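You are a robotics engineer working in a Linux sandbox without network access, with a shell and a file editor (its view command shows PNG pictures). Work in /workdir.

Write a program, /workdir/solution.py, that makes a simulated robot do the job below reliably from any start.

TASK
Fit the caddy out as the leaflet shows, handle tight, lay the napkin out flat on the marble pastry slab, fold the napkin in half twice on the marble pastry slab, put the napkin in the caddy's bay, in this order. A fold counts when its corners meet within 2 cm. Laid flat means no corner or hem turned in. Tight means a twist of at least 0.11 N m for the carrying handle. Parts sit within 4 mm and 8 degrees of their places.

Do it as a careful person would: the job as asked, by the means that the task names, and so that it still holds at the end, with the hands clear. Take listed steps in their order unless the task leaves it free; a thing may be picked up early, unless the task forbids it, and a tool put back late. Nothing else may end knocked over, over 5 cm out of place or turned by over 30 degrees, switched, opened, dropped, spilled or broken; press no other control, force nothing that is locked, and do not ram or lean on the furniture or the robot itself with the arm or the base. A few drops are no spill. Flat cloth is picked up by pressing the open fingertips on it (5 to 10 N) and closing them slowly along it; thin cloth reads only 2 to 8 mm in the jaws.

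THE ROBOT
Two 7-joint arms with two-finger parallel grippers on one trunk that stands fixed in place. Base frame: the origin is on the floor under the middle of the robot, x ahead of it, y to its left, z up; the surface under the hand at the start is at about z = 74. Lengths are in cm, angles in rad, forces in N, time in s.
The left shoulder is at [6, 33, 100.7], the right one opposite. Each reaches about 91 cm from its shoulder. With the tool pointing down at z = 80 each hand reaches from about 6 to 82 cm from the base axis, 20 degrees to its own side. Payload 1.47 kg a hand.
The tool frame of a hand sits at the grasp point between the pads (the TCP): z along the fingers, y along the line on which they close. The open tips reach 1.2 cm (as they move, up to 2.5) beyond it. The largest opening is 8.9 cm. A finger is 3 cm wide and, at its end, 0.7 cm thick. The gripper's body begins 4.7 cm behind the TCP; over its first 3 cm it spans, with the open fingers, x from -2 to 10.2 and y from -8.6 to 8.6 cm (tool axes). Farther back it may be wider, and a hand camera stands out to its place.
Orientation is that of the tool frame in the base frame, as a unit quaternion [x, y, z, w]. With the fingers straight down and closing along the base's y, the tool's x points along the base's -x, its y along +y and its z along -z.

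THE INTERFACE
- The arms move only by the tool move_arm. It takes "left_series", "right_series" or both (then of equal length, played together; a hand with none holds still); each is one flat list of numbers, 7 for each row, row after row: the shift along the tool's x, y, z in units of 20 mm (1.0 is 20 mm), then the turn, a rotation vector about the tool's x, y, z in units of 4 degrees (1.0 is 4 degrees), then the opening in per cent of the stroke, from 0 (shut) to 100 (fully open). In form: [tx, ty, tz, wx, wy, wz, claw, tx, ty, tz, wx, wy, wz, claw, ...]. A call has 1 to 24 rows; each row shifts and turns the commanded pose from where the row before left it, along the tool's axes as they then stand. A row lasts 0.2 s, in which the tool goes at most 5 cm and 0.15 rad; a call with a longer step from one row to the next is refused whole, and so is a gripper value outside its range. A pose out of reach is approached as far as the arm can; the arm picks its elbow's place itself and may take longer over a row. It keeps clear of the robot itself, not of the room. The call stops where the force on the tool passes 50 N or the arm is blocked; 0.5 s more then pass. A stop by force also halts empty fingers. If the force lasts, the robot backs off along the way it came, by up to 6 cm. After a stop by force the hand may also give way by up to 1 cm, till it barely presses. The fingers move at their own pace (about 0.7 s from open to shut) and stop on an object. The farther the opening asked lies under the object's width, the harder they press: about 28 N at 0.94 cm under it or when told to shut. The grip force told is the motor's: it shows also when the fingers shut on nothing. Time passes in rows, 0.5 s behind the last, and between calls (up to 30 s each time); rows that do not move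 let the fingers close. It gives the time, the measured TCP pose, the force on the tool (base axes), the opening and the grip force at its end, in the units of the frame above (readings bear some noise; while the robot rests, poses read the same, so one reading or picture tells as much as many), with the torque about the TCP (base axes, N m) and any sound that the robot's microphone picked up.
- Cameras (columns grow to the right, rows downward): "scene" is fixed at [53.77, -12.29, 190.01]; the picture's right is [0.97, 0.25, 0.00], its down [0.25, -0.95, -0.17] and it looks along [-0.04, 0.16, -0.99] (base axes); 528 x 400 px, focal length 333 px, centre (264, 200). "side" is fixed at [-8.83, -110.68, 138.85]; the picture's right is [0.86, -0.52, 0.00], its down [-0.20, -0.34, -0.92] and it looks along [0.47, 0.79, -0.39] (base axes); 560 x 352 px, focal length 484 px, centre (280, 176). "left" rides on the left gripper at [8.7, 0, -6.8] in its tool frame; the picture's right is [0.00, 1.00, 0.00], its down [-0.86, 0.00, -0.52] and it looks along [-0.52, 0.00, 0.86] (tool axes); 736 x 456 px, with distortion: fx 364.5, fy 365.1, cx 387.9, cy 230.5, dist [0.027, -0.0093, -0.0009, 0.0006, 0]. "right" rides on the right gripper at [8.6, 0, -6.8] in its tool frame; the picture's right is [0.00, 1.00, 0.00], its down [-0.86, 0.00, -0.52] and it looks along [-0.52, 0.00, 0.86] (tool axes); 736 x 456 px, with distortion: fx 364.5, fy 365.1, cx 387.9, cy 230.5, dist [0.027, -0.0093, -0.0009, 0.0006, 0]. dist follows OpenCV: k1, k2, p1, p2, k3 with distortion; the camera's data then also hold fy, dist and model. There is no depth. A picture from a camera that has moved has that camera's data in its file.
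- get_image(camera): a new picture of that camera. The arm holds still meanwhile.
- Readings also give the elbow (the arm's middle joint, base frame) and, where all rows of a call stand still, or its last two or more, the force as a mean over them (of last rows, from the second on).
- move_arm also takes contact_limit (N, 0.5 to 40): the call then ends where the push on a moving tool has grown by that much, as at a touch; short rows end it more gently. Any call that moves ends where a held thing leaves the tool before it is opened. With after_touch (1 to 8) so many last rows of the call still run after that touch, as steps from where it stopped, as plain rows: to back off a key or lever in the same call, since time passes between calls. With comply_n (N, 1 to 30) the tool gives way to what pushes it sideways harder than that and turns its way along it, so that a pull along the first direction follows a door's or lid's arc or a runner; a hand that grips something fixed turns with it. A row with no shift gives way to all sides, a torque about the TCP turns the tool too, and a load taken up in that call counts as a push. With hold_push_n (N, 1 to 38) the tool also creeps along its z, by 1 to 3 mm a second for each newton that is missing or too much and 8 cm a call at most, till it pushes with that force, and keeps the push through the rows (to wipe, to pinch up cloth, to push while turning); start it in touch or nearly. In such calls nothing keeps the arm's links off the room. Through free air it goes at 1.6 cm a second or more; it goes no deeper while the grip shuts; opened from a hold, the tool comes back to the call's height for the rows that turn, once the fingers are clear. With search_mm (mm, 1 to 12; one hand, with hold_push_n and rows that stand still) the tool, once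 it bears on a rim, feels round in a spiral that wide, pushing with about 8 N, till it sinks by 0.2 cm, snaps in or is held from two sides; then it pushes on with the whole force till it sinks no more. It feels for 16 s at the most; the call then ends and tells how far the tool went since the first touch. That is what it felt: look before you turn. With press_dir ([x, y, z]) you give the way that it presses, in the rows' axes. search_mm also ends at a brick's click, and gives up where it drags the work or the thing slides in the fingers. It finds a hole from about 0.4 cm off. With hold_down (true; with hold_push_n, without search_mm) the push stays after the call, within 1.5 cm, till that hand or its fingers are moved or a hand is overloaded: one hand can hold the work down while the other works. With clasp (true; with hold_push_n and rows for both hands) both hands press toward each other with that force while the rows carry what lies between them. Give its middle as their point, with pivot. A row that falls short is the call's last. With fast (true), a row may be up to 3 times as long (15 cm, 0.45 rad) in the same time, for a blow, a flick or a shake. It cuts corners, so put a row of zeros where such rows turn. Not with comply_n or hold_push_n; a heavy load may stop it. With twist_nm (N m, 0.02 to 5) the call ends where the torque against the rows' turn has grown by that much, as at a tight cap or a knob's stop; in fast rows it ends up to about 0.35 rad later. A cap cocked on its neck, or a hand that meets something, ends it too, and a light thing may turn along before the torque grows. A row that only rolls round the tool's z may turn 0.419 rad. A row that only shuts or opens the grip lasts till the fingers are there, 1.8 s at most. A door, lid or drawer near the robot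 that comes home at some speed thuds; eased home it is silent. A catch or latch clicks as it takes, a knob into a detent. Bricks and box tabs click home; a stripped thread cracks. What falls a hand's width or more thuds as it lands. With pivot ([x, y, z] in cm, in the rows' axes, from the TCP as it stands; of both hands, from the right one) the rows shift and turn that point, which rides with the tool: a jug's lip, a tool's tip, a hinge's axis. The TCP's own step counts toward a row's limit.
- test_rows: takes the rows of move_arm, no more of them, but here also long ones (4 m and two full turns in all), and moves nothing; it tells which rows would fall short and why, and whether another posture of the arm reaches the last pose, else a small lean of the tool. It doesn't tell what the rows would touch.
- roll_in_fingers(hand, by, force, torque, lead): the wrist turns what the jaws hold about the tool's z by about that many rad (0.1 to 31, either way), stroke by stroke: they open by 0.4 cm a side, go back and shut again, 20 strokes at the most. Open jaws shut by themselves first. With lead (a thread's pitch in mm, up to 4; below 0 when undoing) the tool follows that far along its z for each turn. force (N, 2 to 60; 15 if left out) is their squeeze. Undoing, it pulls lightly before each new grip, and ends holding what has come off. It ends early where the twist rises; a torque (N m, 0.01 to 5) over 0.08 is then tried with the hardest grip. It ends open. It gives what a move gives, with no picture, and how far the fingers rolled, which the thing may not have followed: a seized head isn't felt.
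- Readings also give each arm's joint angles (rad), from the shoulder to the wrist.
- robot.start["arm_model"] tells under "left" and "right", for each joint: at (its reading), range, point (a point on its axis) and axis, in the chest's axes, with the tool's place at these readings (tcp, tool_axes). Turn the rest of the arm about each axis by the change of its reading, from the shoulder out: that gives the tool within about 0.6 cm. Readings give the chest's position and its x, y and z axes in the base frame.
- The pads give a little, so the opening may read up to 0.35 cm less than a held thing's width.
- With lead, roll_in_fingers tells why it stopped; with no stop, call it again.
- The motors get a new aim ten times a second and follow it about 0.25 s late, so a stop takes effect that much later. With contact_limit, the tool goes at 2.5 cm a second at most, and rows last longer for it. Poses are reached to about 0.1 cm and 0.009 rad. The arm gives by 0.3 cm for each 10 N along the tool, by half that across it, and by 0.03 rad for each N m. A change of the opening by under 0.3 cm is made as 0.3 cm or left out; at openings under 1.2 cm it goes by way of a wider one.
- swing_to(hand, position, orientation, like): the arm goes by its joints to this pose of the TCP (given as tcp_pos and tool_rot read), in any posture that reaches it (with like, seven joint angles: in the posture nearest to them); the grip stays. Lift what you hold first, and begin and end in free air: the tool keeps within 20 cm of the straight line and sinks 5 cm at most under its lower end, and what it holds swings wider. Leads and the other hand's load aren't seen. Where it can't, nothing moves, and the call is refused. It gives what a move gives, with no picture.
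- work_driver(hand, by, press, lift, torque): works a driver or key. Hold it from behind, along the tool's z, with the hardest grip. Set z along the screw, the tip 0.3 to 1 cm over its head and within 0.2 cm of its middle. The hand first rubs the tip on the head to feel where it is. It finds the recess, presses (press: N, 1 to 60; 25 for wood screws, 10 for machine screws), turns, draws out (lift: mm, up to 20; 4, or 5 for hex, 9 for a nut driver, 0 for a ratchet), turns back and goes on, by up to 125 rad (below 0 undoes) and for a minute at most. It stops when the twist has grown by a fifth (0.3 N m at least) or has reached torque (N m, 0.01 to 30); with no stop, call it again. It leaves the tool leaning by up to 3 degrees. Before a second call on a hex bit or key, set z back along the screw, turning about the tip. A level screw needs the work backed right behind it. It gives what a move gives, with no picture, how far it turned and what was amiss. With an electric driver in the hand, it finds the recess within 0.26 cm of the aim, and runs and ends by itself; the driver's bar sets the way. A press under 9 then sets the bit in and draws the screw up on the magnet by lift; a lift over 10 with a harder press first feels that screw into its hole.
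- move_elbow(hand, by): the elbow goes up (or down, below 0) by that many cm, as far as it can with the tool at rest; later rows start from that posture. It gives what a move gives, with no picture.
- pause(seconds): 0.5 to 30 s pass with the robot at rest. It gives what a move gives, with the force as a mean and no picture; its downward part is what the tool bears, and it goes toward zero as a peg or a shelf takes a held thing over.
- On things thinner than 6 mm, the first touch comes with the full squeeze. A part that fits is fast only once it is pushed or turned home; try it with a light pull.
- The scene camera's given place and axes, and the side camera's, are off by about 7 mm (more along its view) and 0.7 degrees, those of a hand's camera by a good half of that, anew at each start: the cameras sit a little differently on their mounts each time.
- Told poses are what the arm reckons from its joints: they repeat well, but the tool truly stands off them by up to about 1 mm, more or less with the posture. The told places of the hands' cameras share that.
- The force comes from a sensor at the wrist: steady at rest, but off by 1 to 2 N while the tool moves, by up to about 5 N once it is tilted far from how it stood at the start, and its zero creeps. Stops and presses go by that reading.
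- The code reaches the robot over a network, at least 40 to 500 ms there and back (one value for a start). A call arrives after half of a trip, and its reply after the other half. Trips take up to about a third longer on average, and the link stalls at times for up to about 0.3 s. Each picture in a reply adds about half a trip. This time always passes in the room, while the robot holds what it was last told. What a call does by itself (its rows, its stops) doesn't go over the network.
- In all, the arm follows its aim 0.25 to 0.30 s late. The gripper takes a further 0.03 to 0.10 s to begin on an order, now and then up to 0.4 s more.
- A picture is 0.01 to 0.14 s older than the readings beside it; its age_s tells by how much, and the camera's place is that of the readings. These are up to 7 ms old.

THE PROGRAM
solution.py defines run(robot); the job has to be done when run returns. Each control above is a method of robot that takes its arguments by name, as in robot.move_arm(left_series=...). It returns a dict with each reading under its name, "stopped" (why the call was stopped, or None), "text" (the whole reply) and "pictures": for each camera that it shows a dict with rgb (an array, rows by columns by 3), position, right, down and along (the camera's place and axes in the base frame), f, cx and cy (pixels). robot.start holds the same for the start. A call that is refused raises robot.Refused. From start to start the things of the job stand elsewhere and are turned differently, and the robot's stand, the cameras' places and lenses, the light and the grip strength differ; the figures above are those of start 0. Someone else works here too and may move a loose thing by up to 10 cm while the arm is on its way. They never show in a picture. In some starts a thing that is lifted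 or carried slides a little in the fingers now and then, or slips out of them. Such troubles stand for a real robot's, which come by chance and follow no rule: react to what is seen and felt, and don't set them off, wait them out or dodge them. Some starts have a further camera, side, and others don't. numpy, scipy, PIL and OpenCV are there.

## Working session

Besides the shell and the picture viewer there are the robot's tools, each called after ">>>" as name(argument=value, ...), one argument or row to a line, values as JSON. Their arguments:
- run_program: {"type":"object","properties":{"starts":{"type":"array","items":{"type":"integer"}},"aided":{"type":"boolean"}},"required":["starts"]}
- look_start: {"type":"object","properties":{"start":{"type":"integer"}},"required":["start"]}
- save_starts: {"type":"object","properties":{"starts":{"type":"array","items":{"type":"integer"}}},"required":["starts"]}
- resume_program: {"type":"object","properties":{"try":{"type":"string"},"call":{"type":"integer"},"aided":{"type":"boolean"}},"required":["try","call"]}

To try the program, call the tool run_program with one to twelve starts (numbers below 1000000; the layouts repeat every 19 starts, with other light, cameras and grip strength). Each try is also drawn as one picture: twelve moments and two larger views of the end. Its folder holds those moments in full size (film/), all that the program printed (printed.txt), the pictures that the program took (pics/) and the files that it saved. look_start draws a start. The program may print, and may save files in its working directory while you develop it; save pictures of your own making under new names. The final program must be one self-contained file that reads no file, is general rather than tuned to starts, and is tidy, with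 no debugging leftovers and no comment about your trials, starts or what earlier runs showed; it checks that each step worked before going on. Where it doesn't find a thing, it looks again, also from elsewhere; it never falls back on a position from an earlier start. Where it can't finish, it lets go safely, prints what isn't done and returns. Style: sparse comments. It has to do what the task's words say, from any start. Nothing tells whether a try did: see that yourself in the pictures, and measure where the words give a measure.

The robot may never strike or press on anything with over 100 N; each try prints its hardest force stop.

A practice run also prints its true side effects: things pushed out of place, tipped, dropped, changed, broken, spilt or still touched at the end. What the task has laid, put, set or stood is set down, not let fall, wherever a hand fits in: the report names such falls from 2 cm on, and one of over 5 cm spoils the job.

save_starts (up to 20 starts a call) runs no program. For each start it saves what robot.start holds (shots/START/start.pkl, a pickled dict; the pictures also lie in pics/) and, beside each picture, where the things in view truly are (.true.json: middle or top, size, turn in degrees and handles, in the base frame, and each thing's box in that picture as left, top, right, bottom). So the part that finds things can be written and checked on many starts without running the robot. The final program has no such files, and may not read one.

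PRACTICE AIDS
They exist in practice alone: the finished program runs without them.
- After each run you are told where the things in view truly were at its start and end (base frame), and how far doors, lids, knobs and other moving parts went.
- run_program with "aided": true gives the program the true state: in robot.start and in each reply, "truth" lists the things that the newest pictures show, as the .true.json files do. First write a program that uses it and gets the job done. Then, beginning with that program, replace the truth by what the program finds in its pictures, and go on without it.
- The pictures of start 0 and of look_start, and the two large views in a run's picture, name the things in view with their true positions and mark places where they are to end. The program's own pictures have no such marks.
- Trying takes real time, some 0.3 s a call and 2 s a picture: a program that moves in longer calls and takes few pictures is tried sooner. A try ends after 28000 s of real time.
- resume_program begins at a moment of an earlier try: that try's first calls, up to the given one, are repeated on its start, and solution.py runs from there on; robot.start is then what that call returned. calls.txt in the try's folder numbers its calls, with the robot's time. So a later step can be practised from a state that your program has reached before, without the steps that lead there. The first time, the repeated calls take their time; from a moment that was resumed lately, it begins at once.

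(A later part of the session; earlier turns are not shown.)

View /tmp/a.png

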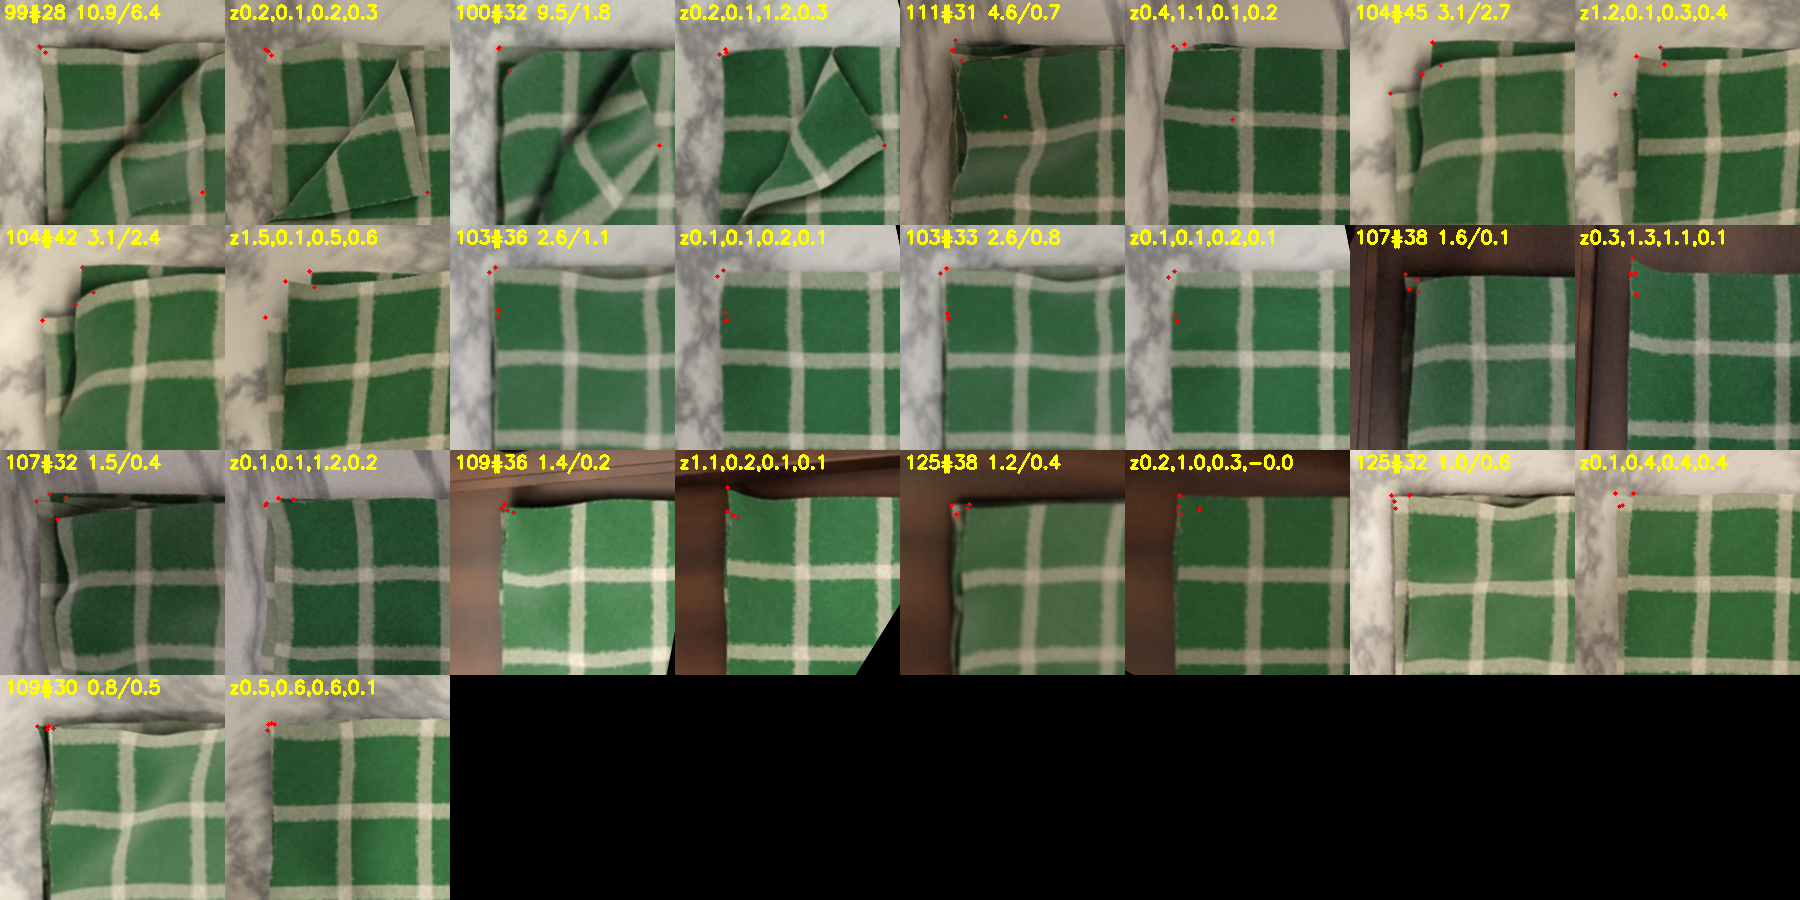

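```bash
cd /workdir; wc -l src/*.py; cat build.sh c.sh f.sh; cat ed.py
```

```text
   784 src/cloth_do.py
   439 src/cloth_do_044.py
   531 src/cloth_do_056.py
   578 src/cloth_do_058.py
   634 src/cloth_do_060.py
   701 src/cloth_do_061.py
   744 src/cloth_do_062.py
   788 src/cloth_do_063.py
   257 src/cloth_see.py
   209 src/cloth_see_061.py
   257 src/cloth_see_063.py
   437 src/core.py
   437 src/core_062.py
    34 src/dbg.py
    31 src/dbgc.py
    17 src/e1.py
    32 src/exp1.py
    28 src/exp10.py
    38 src/exp11.py
    38 src/exp12.py
    48 src/exp13.py
    61 src/exp14.py
    16 src/exp2.py
    13 src/exp3.py
    47 src/exp4.py
     9 src/exp5.py
    21 src/exp6.py
    19 src/exp7.py
    34 src/exp8.py
    18 src/exp9.py
    17 src/main.py
   354 src/old_cloth_do.py
   465 src/parts_do.py
   434 src/parts_do_062.py
   461 src/parts_do_063.py
   236 src/parts_see.py
    14 src/res.py
   205 src/room.py
   187 src/room_062.py
   166 src/survey.py
    83 src/xl.py
   162 src/xlib.py
 10084 total
#!/bin/bash
cd /workdir; : > solution.py
for f in "$@"; do cat src/$f.py >> solution.py; printf '\n\n' >> solution.py; done
python3 - <<'P'
s=open('/workdir/solution.py').read().rstrip()+'\n'
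open('/workdir/solution.py','w').write(s); compile(s,'solution.py','exec')
P
./build.sh core survey room parts_see parts_do cloth_see cloth_do dbg dbgc exp7 exp13
./build.sh core survey room parts_see parts_do cloth_see cloth_do main dbg dbgc exp14
def sub(f,a,b,n=1):
    f='/workdir/src/'+f+'.py'; s=open(f).read(); assert s.count(a)>=1,(f,a); open(f,'w').write(s.replace(a,b,n))
def between(f,a,b,new):
    f='/workdir/src/'+f+'.py'; s=open(f).read(); i=s.index(a); j=s.index(b,i) if b else len(s); open(f,'w').write(s[:i]+new+s[j:])
```

```bash
cd /workdir; sed -n 1,420p src/cloth_do.py
```

```text
# ---------------------------------------------------------------- handling the napkin

LOOSE = 25.0
INSET = 2.2
RIDGE_LEANS = np.linspace(-0.36, 0.36, 7)
PINNING = -0.02
JUT, GAP, FACE = 2.35, 0.5, 1.2
BITE = 3.4
WIDEST = 28.5
ONE_LAYER = 0.145


class Hold:
    """A way to set fingers down across an edge of the napkin, of one hand or of two that stand `span` apart.

    The inner finger stands `bite` inside the edge when the jaws are `width` open; pinned, it stays there as they move.
    The frame lies between the shut fingertips, with x outward. The cloth is drawn along x (sense 1) or against it
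    (sense -1, which turns it over). A tilt lowers the outer finger. A chord is stretched once it hangs.
    """

    def __init__(self, kind, edge, out, bite=BITE, width=4.0, pinned=True, tilt=0.022, span=0.0, sense=1, tilts=()):
        self.kind, self.depth = kind, bite - (not pinned) * width / 2
        self.frame = Rect(edge - self.depth * out, bearing(out))
        self.points = np.array([(0, span / 2), (0, -span / 2)] if span else [(0, 0)], float)
        self.width, self.pinned, self.span, self.sense = width, pinned, span, sense
        self.tilts, self.by_faces = dict(enumerate((tilt, *tilts))), bool(tilts)
        self.stretch = max(WIDEST / span, 1) if kind == "chord" else 1
        self.tag = bite, width, pinned, tilt

    def spreading(self, outline, needs):
        """Notes the outline that the lay should give, and the pairs of places that the next step will need."""
        self.outline = np.multiply(outline, (self.sense, 1.0))
        self.needs = [np.multiply(pairs, (self.sense, 1.0)) for pairs in needs]
        self.hang = abs(self.outline[:, 0]).max()
        return self

    def like(self, other):
        return (self.kind == other.kind and norm(self.frame.centre - other.frame.centre) < 4
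                and abs(wrap(self.frame.angle - other.frame.angle)) < 0.4)


def sheet(front, aside=0.0):
    return Rect((front - SIDE / 2, aside), 0, (SIDE, SIDE)).corners()


def whole(hold, front):
    """A hold that leaves the whole napkin open, with its leading hem at `front`."""
    a, b, c, d = Rect((front - SIDE / 2, 0), 0, [SIDE - 7] * 2).corners()
    return hold.spreading(sheet(front), [[(a, b), (c, d)], [(b, c), (d, a)]])


def by_tip(place, out, sense):
    depth = 4.2
    end = depth - SIDE * math.sqrt(2)
    return Hold("tip", place, out, depth + 2.3, 4.6, False, 0.004, sense=sense).spreading(
        [(depth, 0), (end + 17, 16), (end, 0), (end + 17, -16)],
        [[[(end + 3, 0), (end + 13, 10 * side)] for side in (-1, 1)]])


def by_chord(first, second, centre, sense):
    middle, out = (first + second) / 2, across(unit(first - second))
    out *= math.copysign(1, out @ (middle - centre))
    return whole(Hold("chord", middle + 2.3 * out, out, 4.6, 4.6, False, 0.004, norm(first - second), sense), 2.8)


def by_hem(hem, sense, inset=INSET, **pinch):
    span = min(hem.length, SIDE) - 2 * inset
    hold = Hold("hem" if hem.length > SIDE - 3.5 else "part", hem.ends.mean(0), -hem.inward, span=span, sense=sense, **pinch)
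    front = hold.depth - 0.4
    if hold.kind == "hem":
        return whole(hold, front)
    side = 1 if hem.corner[1] > hem.corner[0] else -1
    near = side * (span / 2 + inset)
    return hold.spreading(sheet(front, near - side * SIDE / 2), [[[(front - INSET, near), (front - SIDE + INSET, near)]]])


def by_faces(kind, brink, edge, length, sense, tilts):
    """A hold on the part of the folded napkin that juts out over the brink, `length` from the given edge."""
    end = edge.ends.mean(0) + length * edge.inward
    return Hold(kind, end, edge.inward, brink.local(end)[0] - GAP, 5.5, -math.cos(FACE), FACE, sense=sense, tilts=tilts)


def facing(cloth, way):
    """The edge from which the cloth stretches in that way."""
    return max(cloth.edges, key=lambda edge: edge.inward @ way)


def by_stroke(place, out, bite, beyond, span=0.0):
    return [(-short, Hold("stroke", place, out, bite, min(bite + beyond, 8.4) - short, tilt=PINNING, span=span))
            for short in (0, 1, 2)]


def ways_to_spread(cloth):
    """Holds that may open the napkin further, each with its worth."""
    tips = cloth.tips()[:5]
    for sense in (1, -1):
        for hem in cloth.hems:
            if hem.length > 13:
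                worth = 23 + 5 * sum(hem.corner) if hem.length > SIDE - 3.5 else 0.55 * hem.length + 2 + 3 * sum(hem.corner)
                yield worth, by_hem(hem, sense)
        for likeness, place, out in tips:
            yield 5 * likeness + 0.3 * (norm(place - cloth.centre) - 20), by_tip(place, out, sense)
        for pair in itertools.combinations(tips, 2):
            first, second = (place - 3.8 * out for _, place, out in pair)
            if 12 < norm(first - second) < 38:
                worth = 9 + 5 * (pair[0][0] + pair[1][0]) - 5 * ramp(norm(first - second), 24, 30)
                yield worth, by_chord(first, second, cloth.centre, sense)


def ways_to_turn(cloth, flip):
    """Holds that lay the nearly open napkin anew, by a hem with few dents."""
    dents = np.array([depth for depth, _, _ in cloth.dents] * 2)
    for index, edge in enumerate(cloth.edges):
        gaps = np.linalg.norm(cloth.outline[:, None] - np.linspace(*edge.ends, 7)[1:-1], axis=-1).min(0)
        flaws = 0.75 * dents[3 * index:3 * index + 4].sum() + 2 * gaps.max() + 2.5 * max(SIDE - edge.length - 0.5, 0)
        for sense in (1, -1):
            yield 26 + 5 * sense * (-1 if flip else 1) - flaws, by_hem(edge, sense)


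def widened(station, by):
    first, second = (position for position, _ in station.values())
    return {hand: (position + side * by / 2 * unit(second - first), axes)
            for side, (hand, (position, axes)) in zip((-1, 1), station.items())}


class Napkin:
    """Lays the napkin out, folds it twice and stows it; a look after each move tells how far it has come.

    A path is a list of (frame of the hold, height of the fingertips, key); the hands' leans are chosen at whole keys.
    """

    def __init__(self, rig, room, slab, fitter):
        self.rig, self.room, self.slab, self.fitter = rig, room, slab, fitter
        self.table = Rect(slab.centre + (4, 4), slab.angle, slab.size + 8)
        self.centre, self.spines = slab.centre + (10, 0), []
        self.idle, self.widest, self.dented, self.held = 0, 0.0, np.inf, np.zeros(2)
        self.chance, self.eases, self.barred = np.random.default_rng(int(1000 * rig.table)), {}, []
        self.under, self.doubt, self.checked, self.undone = [], 0.0, False, 0
        self.turned = False

    @property
    def caddy(self):
        return self.fitter.caddy

    @property
    def bay(self):
        return Rect(self.caddy.world(BAY_CENTRE), self.caddy.angle, BAY)

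    def floor(self, xy):
        return self.rig.table + (CADDY_TOP - BAY_DEPTH) * (self.caddy.margin(xy) > 0)

    def look(self):
        rig, slab = self.rig, self.slab
        height = 42 if self.spines else 52
        for spot in (self.centre, slab.centre, self.bay.centre, slab.centre + (20, 0), slab.centre + (20, 30)):
            hand, other = HANDS[::1 if spot[1] > 8 else -1]
            self.room.park(other)
            views, aim, cloth = [], spot, None
            while len(views) < 3 and (cloth is None or len(cloth.cut)):
                out = ray(rig.outward(hand, aim))
                views.append(self.room.view(hand, aim + 4 * out, height, -4 * out))
                try:
                    cloth = Cloth(views, spot, self.floor(spot) + 0.2 + 0.25 * len(self.spines), slab)
                except Failed:
                    break
                spot = self.centre = cloth.centre
                aim = (spot + cloth.cut.mean(0)) / 2 if len(cloth.cut) else spot
            if hand == "left":
                self.room.park(hand)
            if cloth:
                for hand in HANDS:
                    self.room.straighten(hand)
                return cloth
        raise Failed("the napkin was not found")

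    def close_view(self, hand, spot, slant):
        """A slanting picture of a spot, from as low and as near to that side as there is room for the hand."""
        rig = self.rig
        for height, spin in sorted(lattice((20, 24, 29, 36), np.linspace(-1.6, 1.6, 9)), key=lambda way: abs(way) @ (1, 9)):
            offset = height * Rect((0, 0), spin).world(slant)
            position, axes = aimed(at(spot + offset, rig.table + height), at(spot, rig.table), rig.outward(hand, spot))
            if self.room.margins(hand, position[None], axes[None], SOLID_HAND)[0] > 2:
                break
        return self.room.view(hand, spot, height, offset)

    # -------- planning

    def grips(self, hold, hands, frame, z):
        """Fingertips, heading and wrist angle of each hand when the hold stands at `frame`."""
        grips = {}
        for hand, (point, side) in hands.items():
            before, tips = hold.frame.world(point), at(frame.world(point), z)
            start, spin = hold.frame.angle + side, wrap(frame.angle - hold.frame.angle)
            outward = self.rig.outward(hand, before)
            wrist = wrap(start - outward) + spin - wrap(self.rig.outward(hand, tips) - outward)
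            grips[hand] = tips, start + spin, wrist
        return grips

    def posture(self, hold, hands, frame, z, key=0):
        """The room left and the hands' axes. On the table the fingers lean only along the edge."""
        height = z - self.floor(frame.centre)
        down, out = height < 0.1, ray(frame.angle)

        def leans(hand, tips, heading):
            away, ways = ray(self.rig.outward(hand, tips)), np.outer(RIDGE_LEANS, ray(heading))
            if hold.by_faces and (down or hold.kind == "fold"):
                ways = np.zeros((1, 2))
            elif not down:
                ways = np.concatenate([ways, np.outer(np.linspace(0.1, 0.2 + 0.07 * min(height, 15), 6), away)])
            # Under load the arm sags so that the finger nearer to its shoulder bears more.
            ways = ways - (hold.tilts.get(key, 0) + down * 0.007 * out @ away) * out
            return np.stack([np.linalg.norm(ways, axis=1), np.arctan2(ways[:, 1], ways[:, 0])], 1)

        frame = Rect(frame.centre + down * hold.pinned * hold.width / 2 * out, frame.angle)
        return self.room.postures(self.grips(hold, hands, frame, z), leans, finger_shape(hold.width if down else 1.5),
                                  5.0 if height < 5 else 0.5)

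    def shares(self, hold):
        """The ways to share out a hold among the hands as (room left, hands), best first."""
        ways = [dict(zip(hands, zip(hold.points, sides))) for hands in itertools.permutations(HANDS[::-1], len(hold.points))
                for sides in itertools.product((np.pi / 2, -np.pi / 2), repeat=len(hands))]
        ways = [(self.posture(hold, hands, hold.frame, self.floor(hold.frame.centre))[0], hands) for hands in ways]
        return sorted(ways, key=lambda way: -way[0])

    def ease(self, first, second):
        """How well the hands can take hold at two places."""
        key = frozenset(map(tuple, np.round([first, second])))
        if key not in self.eases:
            hold = Hold("", (first + second) / 2, across(unit(first - second)), 2, 4, False, 0, span=norm(first - second))
            self.eases[key] = self.shares(hold)[0][0] - 2.5 * unit(first - second)[0] ** 2
        return self.eases[key]

    def goals(self, hold):
        """Frames at which a hold may end so that the napkin lies well, each with its merit."""
        exact, drawn = hold.kind in ("hem", "slide"), hold.kind not in ("slide", "turn")
        area, least, ample = (self.slab, 2.5, 3.0) if exact else (self.table, 0.0, 3.5)
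        middle, back = hold.outline.mean(0), np.array([-hold.sense * drawn, 0])
        rim = np.concatenate(np.linspace(hold.outline, np.roll(hold.outline, 1, 0), 4, False))
        passed = np.concatenate([rim, rim + 2.5 * back])
        places = self.slab.centre + lattice(*[np.arange(-14.5, 14.6, 1.0)] * 2)
        for angle in self.slab.angle + np.radians(np.arange(0, 360, 90 if exact else 15)):
            turned, spin = Rect((0, 0), angle), abs(wrap(angle - hold.frame.angle))
            if spin > (0.8 if hold.kind == "slide" else 1.9):
                continue
            centres = places - turned.world(middle)
            swept = at(centres[:, None] + turned.world(passed), self.rig.table)
            room = np.min([area.margin(centres[:, None] + turned.world(hold.outline)).min(1) - least,
                           self.table.margin(centres[:, None] + turned.world(hold.points * hold.stretch + (hold.hang + 5) * back)).min(1) - 3.5,
                           self.room.distance(swept).min(1) - 0.1, -self.caddy.margin(swept).max(1) - 1.5], 0)
            merit = (np.sqrt(np.clip(room, 0, ample)) - 0.2 * spin
                     - 0.1 * np.linalg.norm(places - self.rig.shoulder["left"][:2], axis=1))
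            merit[room < 0] = -np.inf
            for _ in range(10 if exact else 4):
                best = np.argmax(merit)
                if merit[best] > -np.inf:
                    goal = Rect(centres[best], angle)
                    ease = max(min(self.ease(*goal.world(pair)) for pair in pairs) for pairs in hold.needs)
                    yield 6 + merit[best] + max(ease, -5), goal
                merit[np.linalg.norm(places - places[best], axis=1) < (1.8 if exact else 3.0)] = -np.inf

    def lays(self, hold):
        """Paths that hang the napkin up and draw it out on the slab."""
        return [(merit, self.drawn_out(hold, goal)) for merit, goal in self.goals(hold)]

    def hung_up(self, hold, frame, height):
        """The path that takes the hold to a height over the table at `frame`."""
        source = self.floor(hold.frame.centre)
        over = source > self.rig.table
        shift, spin = frame.centre - hold.frame.centre, wrap(frame.angle - hold.frame.angle)
        return [(Rect(hold.frame.centre + ramp(t, 0.4 * over, 1) * shift, hold.frame.angle + ramp(t, 0.33, 1) * spin),
                 source + (self.rig.table + height + 4 * over - source) * ramp(t, 0, 0.6 - 0.2 * over), t)
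                for t in np.linspace(0, 1, 11)[1:]]

    def along(self, goal, points):
        """A path from (distance ahead of the goal, height, key)."""
        return [(Rect(goal.world((ahead, 0)), goal.angle), self.rig.table + height, key) for ahead, height, key in points]

    def drawn_out(self, hold, goal):
        run, top = hold.hang + 7, hold.hang + 1.5
        slope = np.array([(0, 3.2), (3, 4.2), (hold.hang - 4, hold.hang - 2.2), (run, top)]).T
        points = [(-hold.sense * left, np.interp(left, *slope), 2 - left / run)
                  for left in np.linspace(run, 0, math.ceil(run / 3) + 1)[1:]]
        return self.hung_up(hold, Rect(goal.world((-hold.sense * run, 0)), goal.angle), top) + self.along(goal, points)

    def halvings(self, hold):
        """Paths that hang the napkin up, lay its lower half down turned over, and bring the held half back over it."""
        length, radius = SIDE - hold.depth, SIDE / 2 - hold.depth
        points = [(1.2, length - 0.5, 1.2), (-5.5, length - 2.6, 1.4), (-12, length - 9.5, 1.6), (-18.5, length - 16, 1.8),
                  (-22.5, length - 17, 2), (-SIDE / 2, 0.93 * radius, 2.6)]
        points += [(0.93 * radius * math.cos(angle) - SIDE / 2, 0.93 * radius * math.sin(angle), key)
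                   for angle, key in ((1.25, 3), (0.95, 3.3), (0.65, 3.6))]
        points = [(ahead + hold.depth, height, key) for ahead, height, key in points]
        points += [(-0.8, 3.8, 3.8), (0, 2.5, 4)]
        for angle, place in itertools.product(self.slab.angle + np.array([0, np.pi]),
                                              self.slab.world(lattice(np.arange(-10, 11, 4), (-2, 0, 2)))):
            spin, goal = abs(wrap(angle - hold.frame.angle)), Rect(place + (SIDE / 4 - hold.depth) * ray(angle), angle)
            swept = at(goal.world(lattice(hold.depth + np.linspace(-18, 3, 6), np.linspace(-17.5, 17.5, 8))), self.rig.table)
            room = min(self.slab.margin(swept).min(), self.room.distance(swept).min() - 0.1, -self.caddy.margin(swept).max() - 1.5)
            if spin < 1.9 and room > 0:
                hanging = Rect(goal.world((hold.depth + 8, 0)), angle)
                yield (math.sqrt(min(room, 4)) - 0.2 * spin - 0.08 * abs(place[0] - 47) + 0.05 * place[1],
                       self.hung_up(hold, hanging, length + 1.5) + self.along(goal, points))

    def arc(self, hold, edge, short):
        """The path that carries the held edge over and lays it on the given one."""
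        shift = edge.ends.mean(0) + (hold.depth + short) * edge.inward - hold.frame.centre
        path, spin = [], wrap(bearing(edge.inward) - hold.frame.angle)
        for t in np.arange(1, 13) / 12:
            height = (14.5 - 0.7 * hold.depth) * (0.7 * (1 - abs(2 * t - 1)) + 0.3 * abs(math.sin(np.pi * t)) ** 0.7)
            height = height if t <= 0.5 else (1.8 if hold.by_faces else 2.5) + 0.82 * height
            path.append((Rect(hold.frame.centre + t * shift, hold.frame.angle + t * spin), self.rig.table + height, 4 * t))
        return [(0, path)]

    def trailing(self, hold):
        """Paths that hang the packet up and let it trail down into the bay."""
        source, centre, floor = self.floor(hold.frame.centre), self.bay.centre, self.floor(self.bay.centre)
        lift = [(Rect(hold.frame.world((-back, 0)), hold.frame.angle), source + height, key)
                for back, height, key in ((2, 7, 1), (7, 13, 1.4), (11, 16, 1.7))]
        for course, cruise in itertools.product(self.bay.angle + np.array([0, np.pi]), (23, 33)):
            way, angle = ray(course), course + np.pi * (hold.sense < 0)
            start, spin = lift[-1][0].centre, wrap(angle - hold.frame.angle)
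            end = centre - 16 * way
            flight = [(Rect(start + t * (end - start), hold.frame.angle + t * spin), self.rig.table + cruise, 2 + t)
                      for t in np.linspace(0, 1, 9)]
            lowest = np.array([at(frame.world([(0, -8), (0, 0), (0, 8)]), z - 16) for frame, z, _ in flight])
            descent = [(Rect(centre + (ahead + 1.6 - hold.depth) * way, angle), floor + height, key) for ahead, height, key in
                       ((-16, 17, 4), (-13, 15.2, 4.3), (-8, 13.5, 4.6), (-3, 11.3, 5), (2, 7.6, 5.5), (6.5, 2.5, 6))]
            if self.room.distance(lowest).min() > 2.0:
                yield -0.1 * (cruise - 23) - 0.3 * abs(spin), lift + flight + descent

    def route(self, hold, hands, path, least):
        """The room left on a path, and the hands' poses along it from the pinch on."""
        path = [(hold.frame, self.floor(hold.frame.centre), 0)] + path
        postures = []
        for frame, z, key in [point for point in path if abs(point[2] - round(point[2])) < 1e-6][::-1]:
            postures.insert(0, self.posture(hold, hands, frame, z, round(key)))
            if postures[0][0] <= least:
                return least, None
        stations, score = [{} for _ in path], min(posture[0] for posture in postures)
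        for hand in hands:
            swings = np.array([split(posture[1][hand])[0] for posture in postures])
            for station, (frame, z, key) in zip(stations, path):
                tips, heading, _ = self.grips(hold, hands, frame, z)[hand]
                axes = turn([np.interp(key, range(len(swings)), column) for column in swings.T]) @ tool(heading)
                station[hand] = tips - TIP * axes[:, 2], axes
        wide = [widened(station, WIDEST - hold.span) for station, point in zip(stations, path) if hold.stretch > 1 <= point[2]]
        for hand in hands:
            positions, axes = (np.array(column) for column in zip(*[station[hand] for station in stations + wide]))
            score = min(score, self.room.margins(hand, positions, axes, finger_shape(0)).min() + 0.5)
        return score, stations

    def leaving(self, station, way, ahead, up, grip):
        return {hand: (*self.rig.in_reach(hand, position + at(ahead * way, up), axes), grip)
                for hand, (position, axes, *_) in station.items()}

    def doable(self, stations, way):
        rig = self.rig
        order = sorted(HANDS[::-1], key=lambda hand: hand in stations[0])
        before = [{hand: rig.in_reach(hand, stations[0][hand][0] + 9 * UP, stations[0][hand][1])
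                   if hand in stations[0] else rig.parked(hand)} for hand in order]
        after = [self.leaving(stations[-1], way, 3, 4, None), {"left": rig.parked("left")}]
        return rig.possible(before + stations + after)

    def choose(self, options, paths):
        """The best of the (worth, hold) options that can be done, as (merit, hold, path, stations)."""
        best = (-np.inf,)
        for worth, hold in sorted(options, key=lambda option: -option[0]):
            if worth + 3 * AMPLE + 2 < best[0] or any(hold.like(other) for other in self.barred):
                continue
            shares, refusals = self.shares(hold), 0
            ways = sorted(paths(hold) if shares[0][0] > 0 else [], key=lambda option: -option[0])
            for (merit, path), (bound, hands) in itertools.product(ways, shares):
                least = max((best[0] + 0.1 - worth - merit) / 2, 0)
                score, stations = self.route(hold, hands, path, least) if bound > least and refusals < 5 else (least, None)
                if score > least and self.doable(stations, hold.sense * ray(path[-1][0].angle)):
                    best = worth + merit + 2 * score, hold, path, stations
                elif score > least:
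                    refusals += 1
        return best

    # -------- moving

    def opened(self, hold, station, width):
        """The poses and grips that set the fingertips on the surface, `width` apart."""
        poses = {}
        for hand, (position, axes) in station.items():
            tips = position + TIP * axes[:, 2] + at(hold.pinned * width / 2 * ray(hold.frame.angle), FINGER * abs(axes[2, 0]))
            poses[hand] = tips - tip_length(width) * axes[:, 2], axes, percent(width)
        return poses

    def approach(self, goals):
        """Takes two hands that are nearly there together, else one after the other."""
        rig = self.rig
        if len(goals) == 2 and all(norm(rig.pose(hand)[0] - position) < 15 and norm(rig.pose(hand)[1] - axes) < 0.8
                                   for hand, (position, axes, _) in goals.items()):
            return rig.move([goals])
        for hand in HANDS:
            if hand not in goals or hand == "left" and len(goals) == 2:
                self.room.park(hand)
        for hand in sorted(goals, reverse=True):
            self.room.reach(hand, goals[hand][:2], goals[hand][2])

    def press(self, stations, force):
        """Sets the fingertips down at the first station, and takes them through the others while they press."""
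        rig, first = self.rig, stations[0]
        with suppress(Slipped):
            rig.move([{hand: (position + 0.3 * UP, axes) for hand, (position, axes, _) in first.items()}], 1.0, contact_limit=4)
        for part in ([first] * 5, stations + stations[-1:] * 2):
            with suppress(Slipped):
                rig.play({hand: rig.rows([station[hand] for station in part]) for hand in first}, hold_push_n=force)

    def rub(self, stations, force):
        self.approach({hand: (position + 3 * UP, axes, grip) for hand, (position, axes, grip) in stations[0].items()})
        self.press(stations, force)

    def grasp(self, hold, station):
        """Feels for the table's side with the lower finger, and shuts the fingers on the cloth's faces."""
        rig, (hand,), out = self.rig, station, at(ray(hold.frame.angle), 0)
        position, axes, grip = self.opened(hold, station, hold.width)[hand]
        self.approach({hand: (position + 6 * out, axes, grip)})
```

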